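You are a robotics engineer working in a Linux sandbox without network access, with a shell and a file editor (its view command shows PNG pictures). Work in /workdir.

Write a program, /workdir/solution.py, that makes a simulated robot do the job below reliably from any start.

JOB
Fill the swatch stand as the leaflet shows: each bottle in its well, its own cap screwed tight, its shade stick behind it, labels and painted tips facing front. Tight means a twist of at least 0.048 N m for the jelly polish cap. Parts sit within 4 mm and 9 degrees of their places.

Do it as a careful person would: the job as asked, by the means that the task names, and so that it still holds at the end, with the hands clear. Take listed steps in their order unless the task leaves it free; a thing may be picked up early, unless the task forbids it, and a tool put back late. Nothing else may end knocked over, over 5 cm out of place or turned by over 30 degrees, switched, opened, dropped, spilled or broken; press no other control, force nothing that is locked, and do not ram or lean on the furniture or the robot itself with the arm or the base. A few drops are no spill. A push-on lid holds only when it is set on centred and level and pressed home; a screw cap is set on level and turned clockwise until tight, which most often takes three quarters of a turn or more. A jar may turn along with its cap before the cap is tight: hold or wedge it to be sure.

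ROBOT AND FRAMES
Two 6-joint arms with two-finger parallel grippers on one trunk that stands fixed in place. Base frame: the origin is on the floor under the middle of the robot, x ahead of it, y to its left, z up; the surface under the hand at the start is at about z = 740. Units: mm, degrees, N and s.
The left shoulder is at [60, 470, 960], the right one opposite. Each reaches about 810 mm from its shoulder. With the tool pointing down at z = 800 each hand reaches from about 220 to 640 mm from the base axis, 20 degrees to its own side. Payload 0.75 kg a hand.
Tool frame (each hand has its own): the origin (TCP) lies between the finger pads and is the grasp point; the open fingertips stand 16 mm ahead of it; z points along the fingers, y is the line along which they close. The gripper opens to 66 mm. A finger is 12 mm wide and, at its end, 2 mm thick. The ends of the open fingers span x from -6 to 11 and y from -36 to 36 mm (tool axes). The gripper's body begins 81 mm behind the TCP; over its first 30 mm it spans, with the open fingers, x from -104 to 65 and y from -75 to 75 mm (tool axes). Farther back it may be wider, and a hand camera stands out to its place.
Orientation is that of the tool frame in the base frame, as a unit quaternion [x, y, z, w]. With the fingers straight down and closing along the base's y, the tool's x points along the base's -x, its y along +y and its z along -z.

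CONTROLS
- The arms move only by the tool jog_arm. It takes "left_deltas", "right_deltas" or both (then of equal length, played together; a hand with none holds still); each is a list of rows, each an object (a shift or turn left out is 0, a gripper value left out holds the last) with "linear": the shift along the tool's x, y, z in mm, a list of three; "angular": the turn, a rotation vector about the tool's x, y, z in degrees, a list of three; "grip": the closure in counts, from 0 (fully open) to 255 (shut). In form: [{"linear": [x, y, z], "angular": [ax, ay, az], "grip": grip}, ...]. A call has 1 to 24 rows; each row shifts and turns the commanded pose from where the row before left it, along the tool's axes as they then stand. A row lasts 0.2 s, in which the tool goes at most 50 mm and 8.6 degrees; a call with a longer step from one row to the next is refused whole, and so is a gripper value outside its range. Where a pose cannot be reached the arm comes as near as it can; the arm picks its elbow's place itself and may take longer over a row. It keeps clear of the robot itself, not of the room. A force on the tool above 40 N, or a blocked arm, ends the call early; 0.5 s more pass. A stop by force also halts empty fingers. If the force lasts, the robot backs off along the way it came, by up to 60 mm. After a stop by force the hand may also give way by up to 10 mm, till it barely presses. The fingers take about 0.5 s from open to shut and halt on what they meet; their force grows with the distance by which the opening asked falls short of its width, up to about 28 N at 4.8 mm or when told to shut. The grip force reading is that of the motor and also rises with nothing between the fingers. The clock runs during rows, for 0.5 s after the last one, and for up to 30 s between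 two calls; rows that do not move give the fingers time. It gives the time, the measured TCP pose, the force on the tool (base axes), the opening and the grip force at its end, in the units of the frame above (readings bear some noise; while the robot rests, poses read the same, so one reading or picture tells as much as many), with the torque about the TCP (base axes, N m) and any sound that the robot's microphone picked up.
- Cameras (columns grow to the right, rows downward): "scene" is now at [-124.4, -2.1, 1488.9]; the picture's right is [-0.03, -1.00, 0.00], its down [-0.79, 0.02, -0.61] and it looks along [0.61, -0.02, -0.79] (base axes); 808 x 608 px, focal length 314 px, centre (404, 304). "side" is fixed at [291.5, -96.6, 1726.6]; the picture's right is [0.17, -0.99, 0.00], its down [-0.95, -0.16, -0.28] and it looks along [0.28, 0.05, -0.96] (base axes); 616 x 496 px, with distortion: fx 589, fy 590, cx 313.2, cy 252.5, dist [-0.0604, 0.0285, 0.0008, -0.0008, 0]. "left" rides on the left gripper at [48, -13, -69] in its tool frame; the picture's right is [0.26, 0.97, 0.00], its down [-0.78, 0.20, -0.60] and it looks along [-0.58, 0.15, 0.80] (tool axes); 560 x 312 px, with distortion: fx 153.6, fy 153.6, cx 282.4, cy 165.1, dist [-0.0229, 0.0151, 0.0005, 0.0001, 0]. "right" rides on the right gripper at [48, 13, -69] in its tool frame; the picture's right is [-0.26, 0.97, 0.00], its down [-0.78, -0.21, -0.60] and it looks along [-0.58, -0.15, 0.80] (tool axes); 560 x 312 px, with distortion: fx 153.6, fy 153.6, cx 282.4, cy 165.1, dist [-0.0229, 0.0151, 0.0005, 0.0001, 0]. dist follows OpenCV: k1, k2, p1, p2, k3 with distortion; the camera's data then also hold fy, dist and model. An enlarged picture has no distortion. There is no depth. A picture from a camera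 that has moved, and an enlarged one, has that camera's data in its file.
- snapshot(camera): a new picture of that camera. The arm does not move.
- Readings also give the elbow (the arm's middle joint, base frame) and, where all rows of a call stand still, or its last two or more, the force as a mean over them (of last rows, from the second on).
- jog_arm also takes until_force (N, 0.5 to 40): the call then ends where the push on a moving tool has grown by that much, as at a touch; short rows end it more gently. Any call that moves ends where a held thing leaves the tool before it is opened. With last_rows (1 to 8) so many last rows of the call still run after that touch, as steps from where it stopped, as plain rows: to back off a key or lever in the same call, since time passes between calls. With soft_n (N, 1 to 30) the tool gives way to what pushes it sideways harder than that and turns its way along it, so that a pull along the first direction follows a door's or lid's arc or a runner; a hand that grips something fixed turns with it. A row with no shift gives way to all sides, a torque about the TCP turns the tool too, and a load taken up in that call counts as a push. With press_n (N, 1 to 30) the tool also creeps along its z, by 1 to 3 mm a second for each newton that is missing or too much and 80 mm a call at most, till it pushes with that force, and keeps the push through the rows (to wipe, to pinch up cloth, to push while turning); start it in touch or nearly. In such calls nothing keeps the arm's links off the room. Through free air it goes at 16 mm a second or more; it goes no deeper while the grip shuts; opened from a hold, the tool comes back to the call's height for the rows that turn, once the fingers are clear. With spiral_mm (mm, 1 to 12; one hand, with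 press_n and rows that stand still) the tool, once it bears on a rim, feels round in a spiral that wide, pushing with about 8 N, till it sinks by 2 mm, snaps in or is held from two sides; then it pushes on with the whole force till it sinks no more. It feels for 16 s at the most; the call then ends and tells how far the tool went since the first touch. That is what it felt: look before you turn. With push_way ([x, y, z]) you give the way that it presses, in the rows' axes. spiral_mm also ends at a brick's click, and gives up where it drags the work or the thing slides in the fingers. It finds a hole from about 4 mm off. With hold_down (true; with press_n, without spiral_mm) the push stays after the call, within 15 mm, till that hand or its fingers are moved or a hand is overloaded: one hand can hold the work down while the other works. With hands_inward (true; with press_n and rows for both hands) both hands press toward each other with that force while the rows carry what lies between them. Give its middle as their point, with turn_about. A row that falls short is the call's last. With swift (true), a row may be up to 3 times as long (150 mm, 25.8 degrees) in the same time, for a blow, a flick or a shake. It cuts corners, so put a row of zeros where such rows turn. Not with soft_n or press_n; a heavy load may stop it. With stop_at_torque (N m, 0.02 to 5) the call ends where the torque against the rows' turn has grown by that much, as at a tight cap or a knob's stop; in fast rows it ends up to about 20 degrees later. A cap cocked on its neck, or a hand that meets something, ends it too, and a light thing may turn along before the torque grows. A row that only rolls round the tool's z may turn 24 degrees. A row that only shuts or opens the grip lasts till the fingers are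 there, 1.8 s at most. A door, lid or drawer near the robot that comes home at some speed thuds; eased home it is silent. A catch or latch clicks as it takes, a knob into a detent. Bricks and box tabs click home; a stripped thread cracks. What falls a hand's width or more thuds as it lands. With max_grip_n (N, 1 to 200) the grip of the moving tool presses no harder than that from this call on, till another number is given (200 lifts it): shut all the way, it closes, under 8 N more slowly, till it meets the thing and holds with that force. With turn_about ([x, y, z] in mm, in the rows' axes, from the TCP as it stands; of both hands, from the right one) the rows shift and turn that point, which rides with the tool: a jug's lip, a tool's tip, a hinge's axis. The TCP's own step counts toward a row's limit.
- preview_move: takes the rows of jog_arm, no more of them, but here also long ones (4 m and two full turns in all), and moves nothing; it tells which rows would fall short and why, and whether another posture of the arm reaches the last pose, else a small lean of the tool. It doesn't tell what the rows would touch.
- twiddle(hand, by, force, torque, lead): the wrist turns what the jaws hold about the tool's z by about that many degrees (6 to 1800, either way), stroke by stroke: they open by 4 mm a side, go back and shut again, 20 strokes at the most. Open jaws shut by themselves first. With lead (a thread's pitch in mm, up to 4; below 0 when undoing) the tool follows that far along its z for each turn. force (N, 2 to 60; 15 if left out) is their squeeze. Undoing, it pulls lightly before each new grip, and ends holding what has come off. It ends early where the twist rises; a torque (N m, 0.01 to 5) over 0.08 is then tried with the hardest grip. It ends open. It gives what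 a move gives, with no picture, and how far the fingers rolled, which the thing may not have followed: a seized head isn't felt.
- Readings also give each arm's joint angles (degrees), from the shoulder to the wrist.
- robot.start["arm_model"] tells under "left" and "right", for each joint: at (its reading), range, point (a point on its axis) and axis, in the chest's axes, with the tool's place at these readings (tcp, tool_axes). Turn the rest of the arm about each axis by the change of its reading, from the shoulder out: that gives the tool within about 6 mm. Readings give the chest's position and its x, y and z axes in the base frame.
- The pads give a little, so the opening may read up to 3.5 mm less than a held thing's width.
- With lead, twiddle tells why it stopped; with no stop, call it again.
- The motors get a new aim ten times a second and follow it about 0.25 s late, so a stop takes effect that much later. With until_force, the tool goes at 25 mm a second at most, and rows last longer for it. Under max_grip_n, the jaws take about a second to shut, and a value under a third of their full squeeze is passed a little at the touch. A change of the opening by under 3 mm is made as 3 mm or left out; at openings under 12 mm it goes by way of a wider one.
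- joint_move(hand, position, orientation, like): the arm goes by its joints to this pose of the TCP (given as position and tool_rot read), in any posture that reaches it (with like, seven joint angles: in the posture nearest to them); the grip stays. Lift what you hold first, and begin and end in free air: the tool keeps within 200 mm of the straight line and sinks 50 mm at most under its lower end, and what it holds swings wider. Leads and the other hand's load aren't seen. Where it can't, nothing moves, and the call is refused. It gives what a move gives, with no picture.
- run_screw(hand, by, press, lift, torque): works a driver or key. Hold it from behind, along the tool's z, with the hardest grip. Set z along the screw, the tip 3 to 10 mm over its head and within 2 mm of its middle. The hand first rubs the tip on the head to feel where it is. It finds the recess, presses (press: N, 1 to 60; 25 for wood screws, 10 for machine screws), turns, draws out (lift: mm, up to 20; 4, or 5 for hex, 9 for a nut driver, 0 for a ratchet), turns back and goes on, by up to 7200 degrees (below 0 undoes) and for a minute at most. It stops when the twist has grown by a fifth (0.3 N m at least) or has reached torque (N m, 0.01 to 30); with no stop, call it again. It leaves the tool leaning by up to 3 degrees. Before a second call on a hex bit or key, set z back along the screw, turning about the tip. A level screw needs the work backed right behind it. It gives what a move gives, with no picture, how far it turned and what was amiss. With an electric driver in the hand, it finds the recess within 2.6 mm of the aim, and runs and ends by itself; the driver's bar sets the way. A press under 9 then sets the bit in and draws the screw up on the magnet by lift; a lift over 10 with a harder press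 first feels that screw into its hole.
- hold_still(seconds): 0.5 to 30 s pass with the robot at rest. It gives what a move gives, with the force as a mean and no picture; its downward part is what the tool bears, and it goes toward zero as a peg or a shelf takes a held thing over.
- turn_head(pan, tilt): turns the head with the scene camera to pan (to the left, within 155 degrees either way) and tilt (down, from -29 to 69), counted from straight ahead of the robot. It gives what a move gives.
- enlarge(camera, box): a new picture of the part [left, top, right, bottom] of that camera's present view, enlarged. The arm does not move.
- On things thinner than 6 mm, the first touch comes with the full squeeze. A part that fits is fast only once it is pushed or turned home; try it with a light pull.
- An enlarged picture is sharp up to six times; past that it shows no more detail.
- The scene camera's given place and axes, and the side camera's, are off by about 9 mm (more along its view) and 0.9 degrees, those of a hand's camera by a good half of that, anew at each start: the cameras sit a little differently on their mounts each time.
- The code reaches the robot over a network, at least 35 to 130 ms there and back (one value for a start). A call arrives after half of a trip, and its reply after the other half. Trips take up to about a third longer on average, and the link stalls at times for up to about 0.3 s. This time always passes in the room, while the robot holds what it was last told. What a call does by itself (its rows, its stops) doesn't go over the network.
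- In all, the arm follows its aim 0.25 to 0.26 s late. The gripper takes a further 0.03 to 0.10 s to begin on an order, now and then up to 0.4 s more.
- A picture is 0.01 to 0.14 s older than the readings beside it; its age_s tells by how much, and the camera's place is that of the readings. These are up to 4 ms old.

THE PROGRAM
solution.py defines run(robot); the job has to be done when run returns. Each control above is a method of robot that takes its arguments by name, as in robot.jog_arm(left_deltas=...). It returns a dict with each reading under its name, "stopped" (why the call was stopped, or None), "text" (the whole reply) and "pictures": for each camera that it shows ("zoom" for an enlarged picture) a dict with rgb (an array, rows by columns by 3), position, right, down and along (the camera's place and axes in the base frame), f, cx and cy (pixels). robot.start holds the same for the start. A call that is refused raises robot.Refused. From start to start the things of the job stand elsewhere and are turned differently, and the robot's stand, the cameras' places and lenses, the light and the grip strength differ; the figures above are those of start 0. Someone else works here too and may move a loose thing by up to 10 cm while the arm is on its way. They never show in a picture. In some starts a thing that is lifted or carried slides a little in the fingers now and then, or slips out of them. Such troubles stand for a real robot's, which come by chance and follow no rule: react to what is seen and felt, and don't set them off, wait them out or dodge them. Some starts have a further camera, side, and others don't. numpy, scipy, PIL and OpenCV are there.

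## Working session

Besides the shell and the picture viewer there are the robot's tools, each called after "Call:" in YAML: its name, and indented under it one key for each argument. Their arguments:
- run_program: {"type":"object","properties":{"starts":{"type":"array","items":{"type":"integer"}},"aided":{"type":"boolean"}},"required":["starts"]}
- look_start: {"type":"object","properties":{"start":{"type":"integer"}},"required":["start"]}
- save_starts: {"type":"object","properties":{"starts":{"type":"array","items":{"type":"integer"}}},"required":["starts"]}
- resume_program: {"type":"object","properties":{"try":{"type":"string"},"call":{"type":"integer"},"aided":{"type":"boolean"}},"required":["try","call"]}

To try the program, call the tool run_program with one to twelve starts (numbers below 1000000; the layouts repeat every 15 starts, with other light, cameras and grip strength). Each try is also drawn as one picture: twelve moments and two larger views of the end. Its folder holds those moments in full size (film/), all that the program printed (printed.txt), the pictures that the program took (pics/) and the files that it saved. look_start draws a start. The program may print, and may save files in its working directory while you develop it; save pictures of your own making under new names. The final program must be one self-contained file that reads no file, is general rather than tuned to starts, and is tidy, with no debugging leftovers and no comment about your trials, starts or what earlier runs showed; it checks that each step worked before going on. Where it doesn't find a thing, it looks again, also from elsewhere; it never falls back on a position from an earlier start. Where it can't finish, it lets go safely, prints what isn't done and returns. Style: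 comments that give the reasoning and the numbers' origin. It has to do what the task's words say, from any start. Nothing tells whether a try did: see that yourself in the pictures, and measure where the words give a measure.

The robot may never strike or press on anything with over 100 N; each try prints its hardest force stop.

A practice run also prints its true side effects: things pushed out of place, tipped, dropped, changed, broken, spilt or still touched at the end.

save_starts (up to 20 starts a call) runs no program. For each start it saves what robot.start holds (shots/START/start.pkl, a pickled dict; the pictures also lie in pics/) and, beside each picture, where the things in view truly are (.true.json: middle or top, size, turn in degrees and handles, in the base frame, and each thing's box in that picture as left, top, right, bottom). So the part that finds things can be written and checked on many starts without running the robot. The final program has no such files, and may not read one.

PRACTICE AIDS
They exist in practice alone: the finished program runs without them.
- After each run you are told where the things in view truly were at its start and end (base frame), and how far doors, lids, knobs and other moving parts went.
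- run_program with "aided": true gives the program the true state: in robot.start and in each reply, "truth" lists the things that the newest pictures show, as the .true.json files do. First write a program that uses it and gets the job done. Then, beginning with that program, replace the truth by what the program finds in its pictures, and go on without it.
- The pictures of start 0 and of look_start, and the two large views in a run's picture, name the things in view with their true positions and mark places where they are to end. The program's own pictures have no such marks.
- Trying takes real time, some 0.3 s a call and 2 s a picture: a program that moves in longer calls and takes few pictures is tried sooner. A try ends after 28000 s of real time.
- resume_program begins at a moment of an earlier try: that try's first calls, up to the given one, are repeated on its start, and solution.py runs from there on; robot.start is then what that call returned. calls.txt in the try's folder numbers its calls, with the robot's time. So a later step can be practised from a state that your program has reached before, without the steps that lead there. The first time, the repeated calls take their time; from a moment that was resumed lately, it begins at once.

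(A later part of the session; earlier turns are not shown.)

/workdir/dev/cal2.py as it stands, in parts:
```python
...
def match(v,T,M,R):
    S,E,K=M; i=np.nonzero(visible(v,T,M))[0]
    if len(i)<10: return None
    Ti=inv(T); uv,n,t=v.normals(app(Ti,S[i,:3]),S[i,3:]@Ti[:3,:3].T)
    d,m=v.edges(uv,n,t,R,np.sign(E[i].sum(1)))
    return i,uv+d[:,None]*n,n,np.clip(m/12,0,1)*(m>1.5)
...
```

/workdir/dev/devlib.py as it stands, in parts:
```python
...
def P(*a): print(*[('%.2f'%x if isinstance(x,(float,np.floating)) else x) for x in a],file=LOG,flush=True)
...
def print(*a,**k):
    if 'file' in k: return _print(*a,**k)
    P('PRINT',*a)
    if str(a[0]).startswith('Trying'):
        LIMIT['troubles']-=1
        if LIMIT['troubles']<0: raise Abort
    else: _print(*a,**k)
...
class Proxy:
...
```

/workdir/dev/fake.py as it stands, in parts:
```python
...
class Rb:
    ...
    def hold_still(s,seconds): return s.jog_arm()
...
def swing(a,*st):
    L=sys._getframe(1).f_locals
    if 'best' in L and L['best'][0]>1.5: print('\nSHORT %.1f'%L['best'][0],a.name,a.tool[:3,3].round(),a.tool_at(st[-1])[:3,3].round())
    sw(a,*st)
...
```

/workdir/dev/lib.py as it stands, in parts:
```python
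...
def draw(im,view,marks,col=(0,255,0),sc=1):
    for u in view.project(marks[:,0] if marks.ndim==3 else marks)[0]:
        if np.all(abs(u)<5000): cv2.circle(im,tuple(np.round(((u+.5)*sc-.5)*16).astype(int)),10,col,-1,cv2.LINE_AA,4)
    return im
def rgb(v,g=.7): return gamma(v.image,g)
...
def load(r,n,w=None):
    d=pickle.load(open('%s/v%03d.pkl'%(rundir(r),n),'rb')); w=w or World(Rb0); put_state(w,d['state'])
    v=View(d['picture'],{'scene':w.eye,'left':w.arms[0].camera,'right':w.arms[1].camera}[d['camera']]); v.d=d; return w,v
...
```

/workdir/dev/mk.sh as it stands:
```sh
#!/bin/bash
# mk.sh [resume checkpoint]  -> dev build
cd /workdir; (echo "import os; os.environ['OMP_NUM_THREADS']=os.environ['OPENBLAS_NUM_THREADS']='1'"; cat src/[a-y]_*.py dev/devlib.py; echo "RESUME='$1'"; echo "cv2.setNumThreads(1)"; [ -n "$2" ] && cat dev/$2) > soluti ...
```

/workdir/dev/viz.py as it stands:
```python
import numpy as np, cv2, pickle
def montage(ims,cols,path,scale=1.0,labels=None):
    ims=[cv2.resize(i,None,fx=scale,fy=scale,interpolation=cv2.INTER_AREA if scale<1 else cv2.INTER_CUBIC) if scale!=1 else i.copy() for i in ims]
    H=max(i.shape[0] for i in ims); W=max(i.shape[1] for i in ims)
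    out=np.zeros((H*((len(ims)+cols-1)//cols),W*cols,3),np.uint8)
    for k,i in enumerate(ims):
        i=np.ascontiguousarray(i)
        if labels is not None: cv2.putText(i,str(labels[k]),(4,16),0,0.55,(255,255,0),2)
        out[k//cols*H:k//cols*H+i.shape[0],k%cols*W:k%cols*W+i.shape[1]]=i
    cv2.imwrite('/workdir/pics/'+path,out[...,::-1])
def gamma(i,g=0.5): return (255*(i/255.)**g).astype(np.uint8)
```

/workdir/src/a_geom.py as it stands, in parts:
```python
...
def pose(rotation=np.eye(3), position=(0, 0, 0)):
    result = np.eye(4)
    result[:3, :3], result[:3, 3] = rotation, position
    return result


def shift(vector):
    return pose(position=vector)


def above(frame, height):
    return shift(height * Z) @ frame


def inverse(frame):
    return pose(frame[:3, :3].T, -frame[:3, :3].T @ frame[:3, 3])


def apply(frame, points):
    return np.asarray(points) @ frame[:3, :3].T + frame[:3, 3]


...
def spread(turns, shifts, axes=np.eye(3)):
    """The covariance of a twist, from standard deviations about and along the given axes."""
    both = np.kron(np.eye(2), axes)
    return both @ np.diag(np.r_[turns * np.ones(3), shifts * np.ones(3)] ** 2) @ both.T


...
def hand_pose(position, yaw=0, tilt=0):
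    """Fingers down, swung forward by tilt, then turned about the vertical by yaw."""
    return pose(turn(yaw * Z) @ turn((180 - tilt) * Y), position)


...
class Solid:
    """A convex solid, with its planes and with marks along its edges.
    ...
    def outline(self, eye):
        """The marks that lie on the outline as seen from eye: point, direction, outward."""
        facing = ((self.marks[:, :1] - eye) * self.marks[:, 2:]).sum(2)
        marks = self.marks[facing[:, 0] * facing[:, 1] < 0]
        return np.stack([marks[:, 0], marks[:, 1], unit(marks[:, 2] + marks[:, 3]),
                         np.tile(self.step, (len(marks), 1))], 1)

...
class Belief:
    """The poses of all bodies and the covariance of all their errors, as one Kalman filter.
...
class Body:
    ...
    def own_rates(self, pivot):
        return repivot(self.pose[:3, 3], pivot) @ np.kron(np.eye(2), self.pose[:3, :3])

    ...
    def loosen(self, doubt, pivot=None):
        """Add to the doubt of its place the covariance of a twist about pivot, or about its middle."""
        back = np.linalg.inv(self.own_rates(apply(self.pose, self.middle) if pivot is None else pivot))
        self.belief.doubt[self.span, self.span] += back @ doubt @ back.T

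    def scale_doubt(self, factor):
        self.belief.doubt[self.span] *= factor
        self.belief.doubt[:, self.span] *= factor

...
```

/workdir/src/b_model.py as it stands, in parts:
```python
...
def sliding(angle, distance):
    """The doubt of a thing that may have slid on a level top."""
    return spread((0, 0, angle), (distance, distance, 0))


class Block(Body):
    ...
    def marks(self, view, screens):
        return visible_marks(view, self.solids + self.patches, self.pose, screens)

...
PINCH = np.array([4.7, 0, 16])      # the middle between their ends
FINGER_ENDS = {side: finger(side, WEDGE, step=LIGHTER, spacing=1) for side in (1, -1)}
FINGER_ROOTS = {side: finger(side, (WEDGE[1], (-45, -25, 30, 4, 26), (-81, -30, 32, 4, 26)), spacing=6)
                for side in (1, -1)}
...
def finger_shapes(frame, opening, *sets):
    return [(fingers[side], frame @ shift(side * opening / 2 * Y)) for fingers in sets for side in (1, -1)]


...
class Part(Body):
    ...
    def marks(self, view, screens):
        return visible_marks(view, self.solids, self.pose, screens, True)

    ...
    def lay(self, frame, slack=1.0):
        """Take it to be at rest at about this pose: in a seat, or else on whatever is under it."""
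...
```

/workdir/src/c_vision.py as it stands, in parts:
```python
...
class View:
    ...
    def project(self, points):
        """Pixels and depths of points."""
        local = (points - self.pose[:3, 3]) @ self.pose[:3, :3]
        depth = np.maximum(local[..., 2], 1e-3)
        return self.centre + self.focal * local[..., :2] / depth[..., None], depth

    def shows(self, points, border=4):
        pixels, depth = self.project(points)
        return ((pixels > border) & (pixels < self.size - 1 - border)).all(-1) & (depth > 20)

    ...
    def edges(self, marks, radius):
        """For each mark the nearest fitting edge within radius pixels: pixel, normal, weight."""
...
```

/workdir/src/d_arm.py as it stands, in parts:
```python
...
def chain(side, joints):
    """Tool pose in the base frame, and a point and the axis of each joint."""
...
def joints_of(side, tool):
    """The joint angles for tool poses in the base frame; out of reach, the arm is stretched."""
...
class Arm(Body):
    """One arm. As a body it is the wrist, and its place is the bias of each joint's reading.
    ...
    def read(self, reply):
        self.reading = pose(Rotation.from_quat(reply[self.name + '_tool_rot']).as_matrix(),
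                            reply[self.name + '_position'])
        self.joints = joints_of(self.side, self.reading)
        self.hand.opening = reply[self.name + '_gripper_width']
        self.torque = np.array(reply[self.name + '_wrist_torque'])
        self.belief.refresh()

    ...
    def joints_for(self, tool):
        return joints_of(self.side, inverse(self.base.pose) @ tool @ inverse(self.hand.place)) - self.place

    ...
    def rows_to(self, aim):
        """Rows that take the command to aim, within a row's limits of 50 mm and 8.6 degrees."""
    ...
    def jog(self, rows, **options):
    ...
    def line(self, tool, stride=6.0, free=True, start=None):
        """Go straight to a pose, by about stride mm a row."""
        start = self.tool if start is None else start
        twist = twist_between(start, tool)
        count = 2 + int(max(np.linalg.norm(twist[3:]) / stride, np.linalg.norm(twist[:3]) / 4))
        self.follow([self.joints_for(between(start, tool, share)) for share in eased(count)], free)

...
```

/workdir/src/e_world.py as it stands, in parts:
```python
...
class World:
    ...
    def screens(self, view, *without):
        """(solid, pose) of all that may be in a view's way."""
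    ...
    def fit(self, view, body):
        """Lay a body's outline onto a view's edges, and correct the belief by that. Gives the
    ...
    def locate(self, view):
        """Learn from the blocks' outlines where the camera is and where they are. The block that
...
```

```bash
cd /workdir/dev; cat > r1.py <<'E'
from lib import *
import re
# residuals of stick outlines at the true pitch
def resid(w,v,p):
    m=p.marks(v,w.screens(v,p)); f,n,c=v.edges(m,2.5); px,dep=v.project(m[:,0])
    r=((f-px)*n).sum(1); loc=apply(inverse(p.pose),m[:,0]); d=m[:,1]@p.pose[:3,:3]; side=abs(d[:,2])>.95
    out=[]
    for name,sel in (('low',side&(loc[:,2]<35)),('up',side&(loc[:,2]>35)&(loc[:,2]<74)),('tip',side&(loc[:,2]>80))):
        a=[np.median((r*dep/v.focal)[s]) if (s:=sel&(c>.2)&(loc[:,1]*k>0)).sum()>3 else np.nan for k in(1,-1)]
        out.append('%s %5.2f'%(name,np.mean(a)))
    for name,sel in (('foot',~side&(loc[:,2]<.3)),('top',~side&(loc[:,2]>100)),('neck',~side&(loc[:,2]>76)&(loc[:,2]<77.5))):
        s=sel&(c>.2); out.append('%s %5.2f'%(name,np.median((r*dep/v.focal)[s]) if s.sum()>2 else np.nan))
    return ' '.join(out)
for run in sorted(glob.glob('../runs/021_*')):
    r=run.split('/')[-1]
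    for l in open(run+'/out.txt'):
        m=re.match(r'  see (\d+)',l)
        if not m: continue
        w,v=load(r,int(m[1])); w.locate(v); p=w.parts[12]
        if not p.at_rest: continue
        if p.pose[2,2]<.5:
            T=p.pose; p.lay(T); p.scale_doubt(0); p.loosen(sliding(3,2))
            w.fit(v,p); print(r[-3:],m[1],'flat',resid(w,v,p))
        elif abs(p.pose[1,3])>150:
            for q in w.parts[12:]:
                if not v.shows(apply(q.pose,50*Z)): continue
                q.lay(q.pose); q.scale_doubt(0); q.loosen(spread((1,.01,3),(.01,.5,.01)),q.pose[:3,3]); w.fit(v,q); print(r[-3:],m[1],'hold',q.shade,resid(w,v,q))
E
python r1.py
```

```text
100 11 hold 0 low -0.11 up -0.12 tip  0.14 foot   nan top  0.10 neck   nan
100 11 hold 2 low  0.06 up  0.08 tip -0.03 foot   nan top  0.50 neck -0.05
100 11 hold 5 low  0.10 up -0.36 tip  0.04 foot   nan top  0.38 neck -0.17
100 12 hold 0 low -0.17 up -0.13 tip  0.17 foot   nan top  0.05 neck   nan
100 12 hold 2 low  0.06 up  0.08 tip -0.10 foot   nan top   nan neck -0.02
100 12 hold 5 low  0.04 up  0.05 tip -0.01 foot   nan top   nan neck  0.01
100 13 hold 0 low -0.14 up -0.07 tip  0.02 foot   nan top -0.01 neck   nan
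100 13 hold 2 low  0.03 up  0.01 tip   nan foot   nan top   nan neck  0.14
100 13 hold 5 low -0.01 up  0.01 tip   nan foot   nan top   nan neck   nan
100 18 flat low  0.02 up -0.01 tip  0.11 foot -1.07 top  0.00 neck   nan
100 19 flat low  0.11 up  0.07 tip  0.17 foot -0.03 top  0.01 neck  1.36
100 20 flat low  0.06 up  0.05 tip  0.16 foot -0.38 top -0.09 neck   nan
100 21 flat low  0.05 up  0.03 tip  0.11 foot -0.54 top -0.09 neck -0.19
100 42 flat low  0.06 up  0.04 tip  0.15 foot -1.07 top -0.02 neck  1.07
100 43 flat low  0.12 up  0.12 tip  0.26 foot -0.08 top -0.03 neck  1.19
100 44 flat low  0.04 up  0.03 tip  0.14 foot -1.10 top -0.00 neck  1.05
100 45 flat low  0.01 up  0.00 tip  0.05 foot   nan top  0.02 neck -0.03
101 11 hold 0 low -0.00 up -0.20 tip  0.24 foot   nan top  0.02 neck   nan
101 11 hold 2 low  0.04 up  0.06 tip -0.05 foot   nan top  0.37 neck -0.05
101 11 hold 5 low  0.09 up -0.21 tip -0.01 foot   nan top  0.22 neck -0.12
101 12 hold 0 low -0.09 up -0.14 tip  0.09 foot   nan top  0.12 neck  0.47
101 12 hold 2 low  0.09 up  0.07 tip -0.11 foot   nan top   nan neck  0.15
101 12 hold 5 low -0.19 up -0.18 tip  0.01 foot   nan top   nan neck -0.03
101 13 hold 0 low -0.19 up  0.00 tip  0.11 foot   nan top  0.06 neck   nan
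101 13 hold 2 low  0.05 up  0.03 tip   nan foot   nan top   nan neck  0.42
101 13 hold 5 low -0.23 up  0.14 tip   nan foot   nan top   nan neck   nan
102 11 hold 0 low -0.12 up -0.08 tip  0.25 foot   nan top  0.05 neck   nan
102 11 hold 2 low  0.15 up  0.11 tip -0.03 foot   nan top  0.32 neck -0.01
102 11 hold 5 low  0.09 up  0.13 tip -0.07 foot   nan top  0.29 neck -0.02
102 12 hold 0 low -0.21 up  0.04 tip -0.02 foot   nan top  0.05 neck   nan
102 12 hold 2 low -0.01 up  0.09 tip -0.12 foot   nan top   nan neck  0.13
102 12 hold 5 low -0.16 up  0.05 tip -0.16 foot   nan top   nan neck  0.11
102 13 hold 0 low -0.27 up  0.06 tip  0.02 foot   nan top  0.02 neck   nan
102 13 hold 2 low  0.04 up  0.01 tip   nan foot   nan top   nan neck  0.08
102 13 hold 5 low -0.02 up  0.03 tip   nan foot   nan top   nan neck   nan
102 18 flat low  0.12 up  0.05 tip  0.10 foot -0.06 top -0.01 neck   nan
102 19 flat low -0.03 up -0.04 tip  0.05 foot   nan top  0.08 neck  0.44
102 20 flat low  0.02 up -0.01 tip  0.09 foot   nan top  0.05 neck   nan
102 21 flat low  0.01 up -0.01 tip  0.06 foot   nan top  0.04 neck -0.07
104 11 hold 0 low -0.13 up -0.15 tip  0.11 foot   nan top  0.70 neck   nan
104 11 hold 2 low  0.02 up  0.08 tip -0.03 foot   nan top  0.44 neck -0.04
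104 11 hold 5 low -0.17 up -0.24 tip  0.04 foot   nan top  0.21 neck -0.04
104 12 hold 0 low -0.14 up -0.05 tip  0.16 foot   nan top  0.39 neck   nan
104 12 hold 2 low  0.06 up  0.05 tip -0.07 foot   nan top   nan neck -0.00
104 12 hold 5 low -0.24 up -0.27 tip  0.08 foot   nan top   nan neck  0.01
104 13 hold 0 low -0.18 up  0.02 tip  0.20 foot   nan top  0.09 neck   nan
104 13 hold 2 low  0.03 up  0.01 tip   nan foot   nan top   nan neck  0.30
104 13 hold 5 low -0.27 up -0.23 tip   nan foot   nan top   nan neck   nan
104 18 flat low  0.51 up  0.40 tip  0.58 foot   nan top -0.00 neck   nan
104 19 flat low  0.05 up  0.03 tip  0.19 foot -0.70 top -0.07 neck   nan
104 20 flat low  0.05 up  0.01 tip  0.09 foot -0.49 top -0.09 neck   nan
104 21 flat low  0.04 up  0.01 tip  0.09 foot -0.59 top -0.06 neck  0.53
```

```bash
cd /workdir/dev; cat > r2.py <<'E'
from lib import *
ims=[]
for r,n,flat in (('021_start100',18,1),('021_start100',21,1),('021_start102',21,1),('021_start104',20,1),('021_start102',14,0),('021_start100',22,0)):
    w,v=load(r,n); w.locate(v); p=w.parts[12]
    if flat:
        T=p.pose; p.lay(T); p.scale_doubt(0); p.loosen(sliding(3,2))
    w.fit(v,p)
    for z in (3,92):
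        u=v.project(apply(p.pose,z*Z))[0].astype(int); S=5
        im=cv2.resize(rgb(v),None,fx=S,fy=S,interpolation=cv2.INTER_CUBIC); draw(im,v,p.marks(v,w.screens(v,p)),(255,0,0),S)
        ims.append(np.ascontiguousarray(np.pad(im,((150,150),(150,150),(0,0)))[max(S*u[1],0):max(S*u[1],0)+300,S*u[0]:S*u[0]+300][::-1,::-1]))
print([t for t in v.d['truth'] if 'stick' in t['name']][:2] if isinstance(v.d['truth'],list) else v.d['truth'])
montage(ims,4,'a.png',1)
E
python r2.py | cut -c1-600
```

```text
[{'name': 'shade stick', 'centre': [446.0, -43.0, 777.0], 'size': [11.0, 3.0, 100.0], 'yaw': 75.0, 'tilt': 90, 'foot_top_z': [775.0, 778.0]}, {'name': 'shade stick', 'centre': [616.0, 190.0, 800.0], 'size': [11.0, 3.0, 100.0], 'yaw': -90.0, 'tilt': 2, 'foot_top_z': [750.0, 850.0]}]
```

View /workdir/pics/a.png

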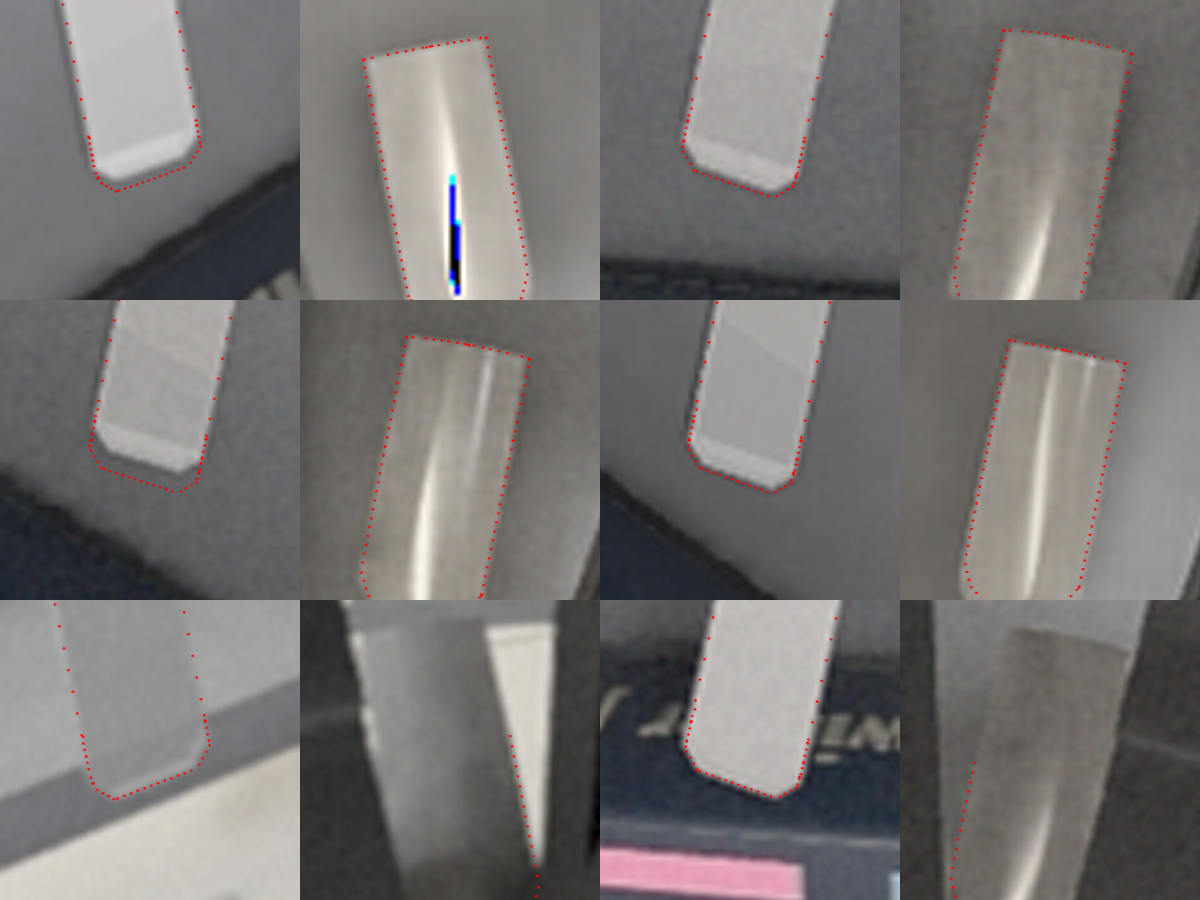

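```bash
cd /workdir/dev; cat > r3.py <<'E'
from lib import *
ims=[]
for r,n in (('021_start102',14),('021_start102',22),('021_start102',21),('021_start102',4)):
    w,v=load(r,n); w.locate(v); a=w.arms[v.d['camera']=='right']
    im=cv2.resize(rgb(v,.45),None,fx=1.4,fy=1.4,interpolation=cv2.INTER_CUBIC)
    for F,c in ((FINGER_ENDS,(0,255,0)),(FINGER_ROOTS,(255,0,0))):
        for s,f in finger_shapes(a.tool,a.hand.opening,F): draw(im,v,apply(f,Solid(s.corners,spacing=.7).outline(apply(inverse(f),v.pose[:3,3]))[:,0]),c,1.4)
    ims.append(np.ascontiguousarray(im[::-1,::-1]))
montage(ims,2,'a.png',1)
E
python r3.py | cut -c1-600
```

```text
(no output)
```

View /workdir/pics/a.png

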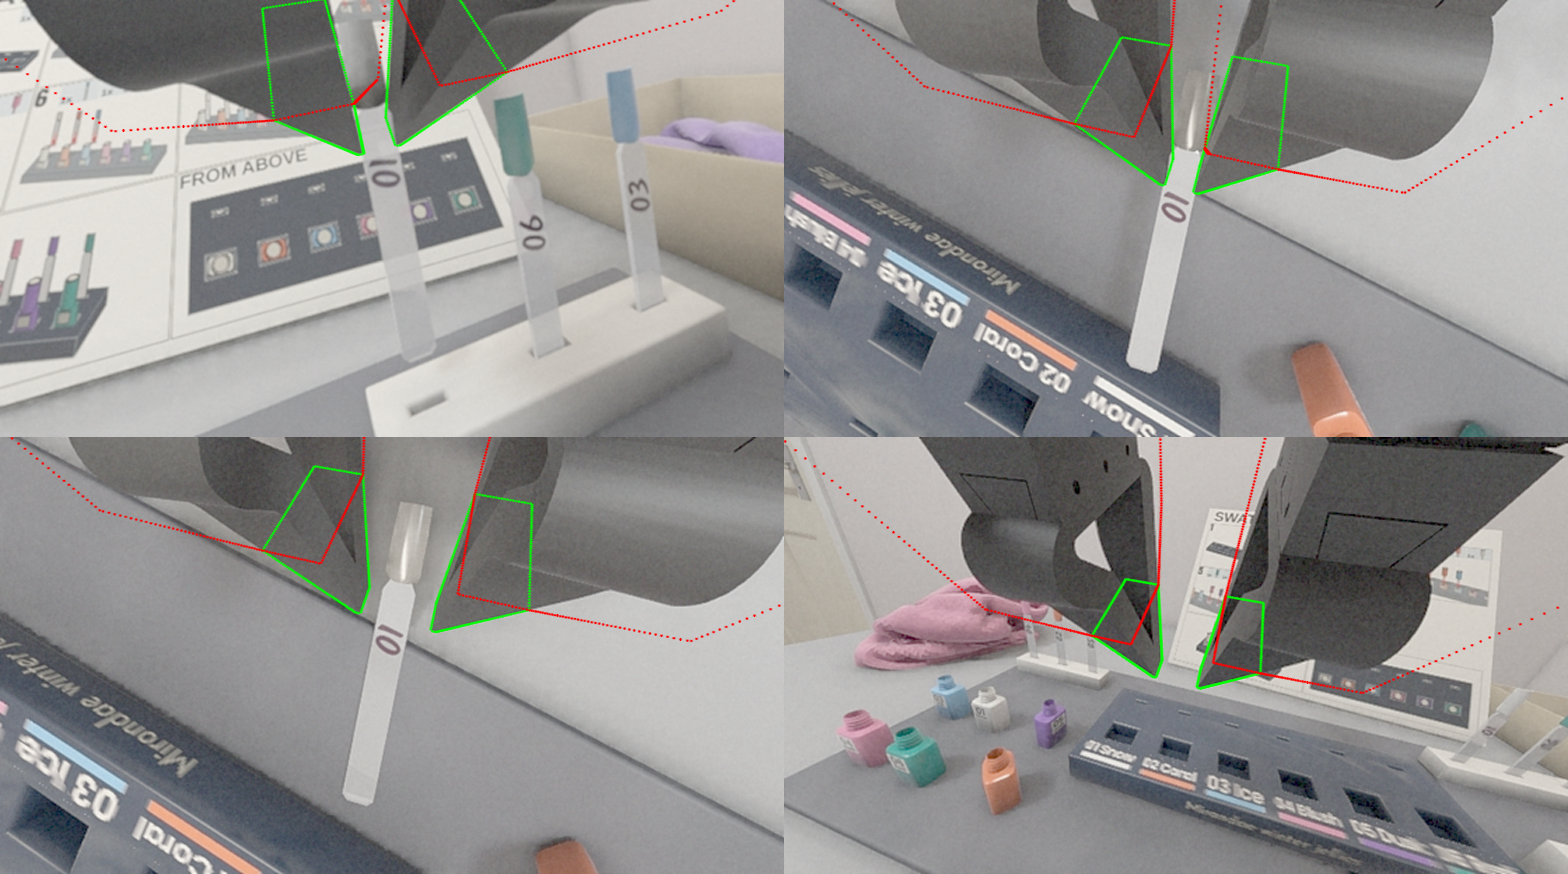

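```bash
cd /workdir; cat > dev/x6.py <<'E'


def run(robot):
    R[0]=Proxy(robot); rb=R[0]; np.set_printoptions(precision=2); B=Belief()
    arms=[Arm(rb,B,'left'),Arm(rb,B,'right')]
    for a in arms: a.swing(a.parked)
    for a,T in ((arms[0],hand_pose((620,21,935),0,60)),(arms[1],hand_pose((578,-71,935),0,44))):
        T=T@shift(-PINCH); a.swing(a.joints_for(above(T,30))); a.line(T)
        P(a.name,a.joints)
        for j,seq in ((0,[.05]*10+[-.05]*14+[.05]*14),(4,[.1]*8+[-.1]*12+[.1]*12),(1,[.1]*6+[.4]*3)):
            q0=a.joints; out=[]; oth=[]; foot=apply(inverse(a.reading),apply(a.reading,PINCH)-69*Z); f0=apply(a.reading,foot)
            rate=a.own_rates(f0)[3:,j]
            for s in seq:
                c=joints_of(a.side,a.aim); c[j]+=s; a.jog(a.rows_to(chain(a.side,c)[0])+[{}])
                d=apply(a.reading,foot)-f0; k=d@rate/(rate@rate); out.append('%.0f'%(100*k)); oth.append(np.linalg.norm(d-k*rate))
            P(' j',j,rate,' '.join(out),'| other %.1f'%max(oth))
        a.swing(a.parked)
E
dev/mk.sh "" x6.py
```

```text
(no output)
```

Call:
run_program:
  starts: [100,101,102]
  aided: true

```text
start 100: the program ran to its end; ended at 194 s after 168 calls; force stops 0; side effects: none; picture: runs/022_start100/film.png
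truly, at the start (base frame, mm): jelly polish bottle middle [523.0, 187.0, 768.0], turned -90.0 degrees; shade stick middle [616.0, -243.0, 800.0], turned -90.0 degrees; jelly polish bottle middle [486.0, 139.0, 768.0], turned -152.0 degrees; shade stick middle [616.0, 190.0, 800.0], turned -90.0 degrees; jelly polish bottle middle [523.0, 232.0, 768.0], turned -90.0 degrees; shade stick middle [616.0, -329.0, 800.0], turned -90.0 degrees; jelly polish bottle middle [473.0, 232.0, 768.0], turned -90.0 degrees; shade stick middle [616.0, 233.0, 800.0], turned -90.0 degrees; jelly polish bottle middle [528.0, 132.0, 768.0], turned 104.0 degrees; shade stick middle [616.0, 147.0, 800.0], turned -90.0 degrees; jelly polish bottle middle [473.0, 187.0, 768.0], turned -90.0 degrees; shade stick middle [616.0, -286.0, 800.0], turned -90.0 degrees; jelly polish cap middle [473.0, -328.0, 782.0], turned -90.0 degrees; jelly polish cap middle [523.0, -283.0, 782.0], turned -90.0 degrees; jelly polish cap middle [473.0, -238.0, 782.0], turned -90.0 degrees; jelly polish cap middle [523.0, -328.0, 782.0], turned -90.0 degrees
truly, at the end (base frame, mm): jelly polish bottle middle [523.0, 187.0, 768.0], turned -90.0 degrees; shade stick middle [616.0, -243.0, 800.0], turned -90.0 degrees; jelly polish bottle middle [486.0, 139.0, 768.0], turned -152.0 degrees; shade stick middle [616.0, 190.0, 800.0], turned -90.0 degrees; jelly polish bottle middle [523.0, 232.0, 768.0], turned -90.0 degrees; shade stick middle [616.0, -329.0, 800.0], turned -90.0 degrees; jelly polish bottle middle [473.0, 232.0, 768.0], turned -90.0 degrees; shade stick middle [616.0, 233.0, 800.0], turned -90.0 degrees; jelly polish bottle middle [528.0, 132.0, 768.0], turned 104.0 degrees; shade stick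 middle [616.0, 147.0, 800.0], turned -90.0 degrees; jelly polish bottle middle [473.0, 187.0, 768.0], turned -90.0 degrees; shade stick middle [616.0, -286.0, 800.0], turned -90.0 degrees; jelly polish cap middle [473.0, -328.0, 782.0], turned -90.0 degrees; jelly polish cap middle [523.0, -283.0, 782.0], turned -90.0 degrees; jelly polish cap middle [473.0, -238.0, 782.0], turned -90.0 degrees; jelly polish cap middle [523.0, -328.0, 782.0], turned -90.0 degrees

start 101: the program ran to its end; ended at 189 s after 168 calls; force stops 0; side effects: none; picture: runs/022_start101/film.png
truly, at the start (base frame, mm): jelly polish bottle middle [523.0, 137.0, 768.0], turned -90.0 degrees; shade stick middle [616.0, -293.0, 800.0], turned -90.0 degrees; jelly polish bottle middle [473.0, 92.0, 768.0], turned -90.0 degrees; shade stick middle [616.0, 140.0, 800.0], turned -90.0 degrees; jelly polish bottle middle [541.0, 198.0, 768.0], turned 11.0 degrees; shade stick middle [616.0, -379.0, 800.0], turned -90.0 degrees; jelly polish bottle middle [473.0, 182.0, 768.0], turned -90.0 degrees; shade stick middle [616.0, 183.0, 800.0], turned -90.0 degrees; jelly polish bottle middle [523.0, 92.0, 768.0], turned -90.0 degrees; shade stick middle [616.0, 97.0, 800.0], turned -90.0 degrees; jelly polish bottle middle [473.0, 137.0, 768.0], turned -90.0 degrees; shade stick middle [616.0, -336.0, 800.0], turned -90.0 degrees; jelly polish cap middle [473.0, -378.0, 782.0], turned -90.0 degrees; jelly polish cap middle [523.0, -333.0, 782.0], turned -90.0 degrees; jelly polish cap middle [473.0, -288.0, 782.0], turned -90.0 degrees; jelly polish cap middle [523.0, -378.0, 782.0], turned -90.0 degrees
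truly, at the end (base frame, mm): jelly polish bottle middle [523.0, 137.0, 768.0], turned -90.0 degrees; shade stick middle [616.0, -293.0, 800.0], turned -90.0 degrees; jelly polish bottle middle [473.0, 92.0, 768.0], turned -90.0 degrees; shade stick middle [616.0, 140.0, 800.0], turned -90.0 degrees; jelly polish bottle middle [541.0, 198.0, 768.0], turned 11.0 degrees; shade stick middle [616.0, -379.0, 800.0], turned -90.0 degrees; jelly polish bottle middle [473.0, 182.0, 768.0], turned -90.0 degrees; shade stick middle [616.0, 183.0, 800.0], turned -90.0 degrees; jelly polish bottle middle [523.0, 92.0, 768.0], turned -90.0 degrees; shade stick middle [616.0, 97.0, 800.0], turned -90.0 degrees; jelly polish bottle middle [473.0, 137.0, 768.0], turned -90.0 degrees; shade stick middle [616.0, -336.0, 800.0], turned -90.0 degrees; jelly polish cap middle [473.0, -378.0, 782.0], turned -90.0 degrees; jelly polish cap middle [523.0, -333.0, 782.0], turned -90.0 degrees; jelly polish cap middle [473.0, -288.0, 782.0], turned -90.0 degrees; jelly polish cap middle [523.0, -378.0, 782.0], turned -90.0 degrees

start 102: the program ran to its end; ended at 195 s after 168 calls; force stops 0; side effects: none; picture: runs/022_start102/film.png
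truly, at the start (base frame, mm): jelly polish bottle middle [573.0, 187.0, 768.0], turned -90.0 degrees; shade stick middle [666.0, -243.0, 800.0], turned -90.0 degrees; jelly polish bottle middle [528.0, 124.0, 768.0], turned -127.0 degrees; shade stick middle [666.0, 190.0, 800.0], turned -90.0 degrees; jelly polish bottle middle [573.0, 232.0, 768.0], turned -90.0 degrees; shade stick middle [666.0, -329.0, 800.0], turned -90.0 degrees; jelly polish bottle middle [523.0, 232.0, 768.0], turned -90.0 degrees; shade stick middle [666.0, 233.0, 800.0], turned -90.0 degrees; jelly polish bottle middle [578.0, 130.0, 768.0], turned -5.0 degrees; shade stick middle [666.0, 147.0, 800.0], turned -90.0 degrees; jelly polish bottle middle [523.0, 187.0, 768.0], turned -90.0 degrees; shade stick middle [666.0, -286.0, 800.0], turned -90.0 degrees; jelly polish cap middle [523.0, -328.0, 782.0], turned -90.0 degrees; jelly polish cap middle [573.0, -283.0, 782.0], turned -90.0 degrees; jelly polish cap middle [523.0, -238.0, 782.0], turned -90.0 degrees; jelly polish cap middle [573.0, -328.0, 782.0], turned -90.0 degrees
truly, at the end (base frame, mm): jelly polish bottle middle [573.0, 187.0, 768.0], turned -90.0 degrees; shade stick middle [666.0, -243.0, 800.0], turned -90.0 degrees; jelly polish bottle middle [528.0, 124.0, 768.0], turned -127.0 degrees; shade stick middle [666.0, 190.0, 800.0], turned -90.0 degrees; jelly polish bottle middle [573.0, 232.0, 768.0], turned -90.0 degrees; shade stick middle [666.0, -329.0, 800.0], turned -90.0 degrees; jelly polish bottle middle [523.0, 232.0, 768.0], turned -90.0 degrees; shade stick middle [666.0, 233.0, 800.0], turned -90.0 degrees; jelly polish bottle middle [578.0, 130.0, 768.0], turned -5.0 degrees; shade stick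 middle [666.0, 147.0, 800.0], turned -90.0 degrees; jelly polish bottle middle [523.0, 187.0, 768.0], turned -90.0 degrees; shade stick middle [666.0, -286.0, 800.0], turned -90.0 degrees; jelly polish cap middle [523.0, -328.0, 782.0], turned -90.0 degrees; jelly polish cap middle [573.0, -283.0, 782.0], turned -90.0 degrees; jelly polish cap middle [523.0, -238.0, 782.0], turned -90.0 degrees; jelly polish cap middle [573.0, -328.0, 782.0], turned -90.0 degrees
```

```bash
cd /workdir; cat runs/022*/out.txt
```

```text
left [ 50.03  57.72  36.57 -55.29  54.09  71.08]
 j 0 [-7.8  -9.77 -0.  ] 0 2 2 1 1 17 19 19 21 37 37 37 35 35 31 22 21 11 10 6 3 -5 -10 -11 -11 -12 -11 -12 -12 -6 1 -0 2 3 13 21 28 31 | other 11.8
 j 4 [-1.04  4.11 -1.09] -6 -10 -10 34 34 44 45 45 45 45 40 35 -12 -12 -10 19 15 -18 -24 -29 -36 -40 -46 -41 -43 -40 -16 -15 -8 -3 0 65 | other 3.3
 j 1 [ -0.95   1.15 -12.22] -12 -14 -15 -26 -29 -35 -18 3 64 | other 0.9
right [ 47.08  42.91  55.83 -38.15  54.64  62.15]
 j 0 [-6.98  9.02  0.  ] -1 -1 5 11 15 16 28 29 30 32 33 33 34 31 31 28 26 18 17 15 13 8 4 -6 -6 -8 -8 -8 -7 -6 -1 5 6 10 15 19 30 31 | other 9.2
 j 4 [-1.79 -4.15 -1.13] -2 -2 -1 0 13 21 21 28 34 37 38 41 40 36 24 -5 -5 -13 -18 -50 -48 -41 -22 -21 19 19 19 22 85 79 78 79 | other 3.5
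 j 1 [ -1.25  -1.37 -11.2 ] 1 8 23 9 7 7 14 85 111 | other 1.5
left [ 50.13  58.31  36.14 -55.4   54.04  71.46]
 j 0 [-7.83 -9.77 -0.  ] 6 15 16 28 29 33 42 52 53 59 59 60 60 59 59 52 47 46 40 42 40 39 20 11 11 11 10 12 11 16 17 27 28 29 29 41 54 53 | other 12.8
 j 4 [-0.95  4.18 -0.94] -3 -10 -13 -15 10 15 16 21 24 -1 0 -2 -6 -5 -35 -40 -40 -26 -25 -23 -29 -27 -27 -26 -8 -7 -23 -7 31 29 52 33 | other 4.8
 j 1 [ -1.17   1.44 -12.23] -12 -13 38 42 17 2 33 94 121 | other 1.1
right [ 47.15  43.52  55.09 -38.18  54.88  62.11]
 j 0 [-7.    9.04  0.  ] -2 -2 6 8 15 16 25 28 27 30 23 24 25 24 23 29 28 19 19 7 6 7 -2 -2 -3 -5 -3 -4 -4 4 5 8 9 13 27 30 35 35 | other 11.7
 j 4 [-1.81 -4.15 -1.12] 1 25 25 25 24 30 42 42 43 48 45 44 44 12 12 12 3 -3 -4 -61 -50 -19 15 15 16 48 45 39 79 77 78 80 | other 3.1
 j 1 [ -1.29  -1.41 -11.17] -1 -2 -4 -5 -8 -6 2 75 95 | other 2.1
left [ 49.98  57.96  36.24 -55.12  53.87  71.18]
 j 0 [-7.82 -9.78 -0.  ] -2 -2 -2 -2 -0 5 7 14 23 33 32 33 35 33 33 29 16 17 17 2 -3 -5 -9 -12 -13 -12 -13 -11 -12 -12 -4 -4 9 10 18 19 28 32 | other 11.0
 j 4 [-0.98  4.13 -1.06] -4 -0 -3 10 12 13 47 44 41 31 25 12 6 2 -48 -27 -22 -29 -48 -56 -77 -77 -48 -66 -75 -69 -70 -6 -3 -1 2 45 | other 7.2
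 j 1 [ -0.93   1.12 -12.23] -3 -3 -4 0 3 1 -5 21 34 | other 1.7
right [ 46.92  43.19  55.54 -38.05  55.05  61.8 ]
 j 0 [-6.94  9.04  0.  ] -1 -6 -7 -3 -2 4 4 8 9 16 16 16 17 13 12 7 6 4 -1 -11 -11 -18 -18 -21 -22 -23 -23 -22 -21 -21 -12 -11 -3 -2 9 11 17 19 | other 8.2
 j 4 [-1.83 -4.13 -1.13] 2 2 2 35 37 38 66 81 83 83 81 79 40 39 39 30 -15 -17 -53 -51 -52 -51 -29 -25 9 9 31 48 47 49 50 87 | other 4.2
 j 1 [ -1.29  -1.39 -11.19] 0 1 5 0 -2 -3 5 65 105 | other 1.3
```

```bash
cd /workdir; cat > dev/x6.py <<'E'


def run(robot):
    R[0]=Proxy(robot); rb=R[0]; np.set_printoptions(precision=2); B=Belief()
    arms=[Arm(rb,B,'left'),Arm(rb,B,'right')]
    for a in arms: a.swing(a.parked)
    for a,T in ((arms[0],hand_pose((620,21,935),0,60)),):
        T=T@shift(-PINCH); a.swing(a.joints_for(above(T,30))); a.line(T)
        q0=a.joints; p0=a.reading[:3,3]
        def rec(t): P(t,'%.1f'%rb.clock,((a.joints-q0)*100).round().astype(int),(a.reading[:3,3]-p0).round(1))
        for k in range(3): a.read(rb.hold_still(seconds=2)); rec('hold')
        for k in range(5): a.jog([{}]); rec('zero')
        for k in range(2): a.jog([{}]*10); rec('zero10')
        for s in [.05]*10+[-.05]*14:
            c=joints_of(a.side,a.aim); c[0]+=s; a.jog(a.rows_to(chain(a.side,c)[0])+[{}]); rec(s)
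        for k in range(3): a.read(rb.hold_still(seconds=2)); rec('hold')
        for k in range(3): a.jog([{}]); rec('zero')
        P(rb.last['text'])
E
dev/mk.sh "" x6.py
```

```text
(no output)
```

Call:
run_program:
  starts: [100]
  aided: true

```text
start 100: the program ran to its end; ended at 67 s after 45 calls; force stops 0; side effects: none; picture: runs/023_start100/film.png
truly, at the start (base frame, mm): jelly polish bottle middle [523.0, 187.0, 768.0], turned -90.0 degrees; shade stick middle [616.0, -243.0, 800.0], turned -90.0 degrees; jelly polish bottle middle [486.0, 139.0, 768.0], turned -152.0 degrees; shade stick middle [616.0, 190.0, 800.0], turned -90.0 degrees; jelly polish bottle middle [523.0, 232.0, 768.0], turned -90.0 degrees; shade stick middle [616.0, -329.0, 800.0], turned -90.0 degrees; jelly polish bottle middle [473.0, 232.0, 768.0], turned -90.0 degrees; shade stick middle [616.0, 233.0, 800.0], turned -90.0 degrees; jelly polish bottle middle [528.0, 132.0, 768.0], turned 104.0 degrees; shade stick middle [616.0, 147.0, 800.0], turned -90.0 degrees; jelly polish bottle middle [473.0, 187.0, 768.0], turned -90.0 degrees; shade stick middle [616.0, -286.0, 800.0], turned -90.0 degrees; jelly polish cap middle [473.0, -328.0, 782.0], turned -90.0 degrees; jelly polish cap middle [523.0, -283.0, 782.0], turned -90.0 degrees; jelly polish cap middle [473.0, -238.0, 782.0], turned -90.0 degrees; jelly polish cap middle [523.0, -328.0, 782.0], turned -90.0 degrees
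truly, at the end (base frame, mm): jelly polish bottle middle [523.0, 187.0, 768.0], turned -90.0 degrees; shade stick middle [616.0, -243.0, 800.0], turned -90.0 degrees; jelly polish bottle middle [486.0, 139.0, 768.0], turned -152.0 degrees; shade stick middle [616.0, 190.0, 800.0], turned -90.0 degrees; jelly polish bottle middle [523.0, 232.0, 768.0], turned -90.0 degrees; shade stick middle [616.0, -329.0, 800.0], turned -90.0 degrees; jelly polish bottle middle [473.0, 232.0, 768.0], turned -90.0 degrees; shade stick middle [616.0, 233.0, 800.0], turned -90.0 degrees; jelly polish bottle middle [528.0, 132.0, 768.0], turned 104.0 degrees; shade stick middle [616.0, 147.0, 800.0], turned -90.0 degrees; jelly polish bottle middle [473.0, 187.0, 768.0], turned -90.0 degrees; shade stick middle [616.0, -286.0, 800.0], turned -90.0 degrees; jelly polish cap middle [473.0, -328.0, 782.0], turned -90.0 degrees; jelly polish cap middle [523.0, -283.0, 782.0], turned -90.0 degrees; jelly polish cap middle [473.0, -238.0, 782.0], turned -90.0 degrees; jelly polish cap middle [523.0, -328.0, 782.0], turned -90.0 degrees
```

```bash
cd /workdir; cut -c1-200 runs/023*/out.txt | head -64
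```

```text
hold 18.6 [ -3  -4 -11  10   7 -17] [0.2 0.2 1. ]
hold 21.2 [ -2  -3 -17  -2  12  -3] [0.3 0.3 1.5]
hold 23.7 [ -6 -27  20  -1 -13  -1] [0.3 0.4 2. ]
zero 24.5 [ -6 -24  11   2 -10  -8] [0.4 0.4 2.2]
zero 25.4 [ -6 -22   2   4  -1  -3] [0.4 0.5 2.4]
zero 26.1 [ -5 -20   1  -8  -3   5] [0.5 0.4 2.6]
zero 26.9 [ -5 -20  -2  -6  -1   2] [0.5 0.4 2.8]
zero 27.8 [ -7 -25   3  -4  -9 -10] [0.6 0.4 3. ]
zero10 30.4 [ -8 -31   8  -2 -13   4] [0.6 0.4 3.3]
zero10 33.0 [ -9 -38  20  -4 -17   8] [0.6 0.6 3.4]
0.05 34.0 [ -7 -26  -4  -1   1  -7] [0.6 0.6 3.5]
0.05 35.0 [ -9 -39  16  -1 -14   3] [0.6 0.6 3.7]
0.05 36.0 [ -8 -42  20  -2 -14   4] [0.5 0.6 3.8]
0.05 37.0 [ -4 -39  16 -23 -10  28] [0.5 0.5 4.2]
0.05 38.0 [ -4 -40  40 -26 -48  20] [ 0.4 -0.4  3.1]
0.05 39.0 [  1 -49  60 -31 -60  39] [-0.1 -0.9  2.9]
0.05 40.0 [  4 -46  55 -36 -41  47] [-0.3 -0.6  2.9]
0.05 41.0 [ 11 -45  51 -31 -49  41] [-0.8 -1.6  3. ]
0.05 42.0 [ 21 -45  45 -31 -37  42] [-1.6 -2.3  3.3]
0.05 43.0 [ 25 -46  25 -38 -27  34] [-1.6 -2.6  4.9]
-0.05 44.0 [ 21 -77  83 -54 -73  61] [-1.6 -2.7  5.4]
-0.05 45.0 [ 25 -54  30 -43 -38  40] [-1.5 -2.8  5.8]
-0.05 46.0 [ 25 -57  35 -45 -39  44] [-1.6 -2.8  5.8]
-0.05 47.0 [ 22 -75  71 -48 -66  51] [-1.6 -2.8  5.8]
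-0.05 48.0 [ 19 -72  72 -42 -59  43] [-1.5 -2.3  5.1]
-0.05 49.0 [ 18 -69  66 -40 -58  40] [-1.4 -2.3  5.1]
-0.05 50.0 [ 13 -74  76 -41 -65  42] [-1.1 -1.9  5.1]
-0.05 51.0 [  7 -67  62 -34 -65  29] [-0.5 -1.6  5.2]
-0.05 52.0 [  1 -73  74 -36 -74  32] [-0.1 -1.1  5.1]
-0.05 53.0 [ -5 -82  88 -15 -53  33] [-0.2  0.2  4.6]
-0.05 54.0 [ -2 -70  61 -26 -31  36] [-0.1  0.3  5. ]
-0.05 55.0 [-12 -61  14  -1 -16  16] [0.9 0.8 6.5]
-0.05 56.0 [-13 -62  13   2 -16  13] [1.  0.9 6.7]
-0.05 57.0 [-25 -81  42   3 -40  19] [1.6 1.6 7.1]
hold 59.6 [-27 -91  57 -17 -50  33] [1.9 1.9 7.8]
hold 62.2 [-29 -90  45 -10 -46  21] [2.1 2.  8.3]
hold 64.8 [-30 -87  36  -8 -37  24] [2.2 2.2 8.6]
zero 65.5 [-28 -81  21  -6 -25  28] [2.2 2.2 8.7]
zero 66.4 [-29 -79  12  -2 -23  21] [2.3 2.2 8.9]
zero 67.2 [-30 -82  18  -2 -24  22] [2.3 2.3 9. ]
clock: 67.2
left_position: [610.7, 24.6, 959.2]
left_tool_rot: [-0.005, 0.864, -0.003, 0.503]
left_force: [0.9, -0.3, -0.7]
left_mean force: [0.47, -0.48, -0.16]
left_wrist_torque: [0.02, -0.03, 0.02]
left_gripper_width: 66.0
left_grip_force: 0.0
left_joint angles: [49.8, 56.9, 0.0, 36.1, -55.1, 54.0, 70.9]
left_elbow: [242.9, 253.2, 1074.1]
right_position: [298.3, -400.5, 1000.2]
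right_tool_rot: [0.0, 1.0, 0.007, 0.003]
right_force: [0.5, 0.1, -0.5]
right_mean force: [0.51, 0.29, -0.23]
right_wrist_torque: [-0.03, 0.01, -0.03]
right_gripper_width: 66.0
right_grip_force: 0.0
right_joint angles: [15.7, -20.1, 0.0, 122.0, 0.7, 77.6, 15.5]
right_elbow: [14.9, -483.0, 1262.0]
left joints allow a turn about the tool's z of: [240.0, -100.0]
chest position: [-0.0, 0.1, 960.1]
chest axes: [[1.0, 0.0, 0.0], [0.0, 1.0, 0.0], [0.0, 0.0, 1.0]]
head pan, tilt: [2.9, 46.9]
```

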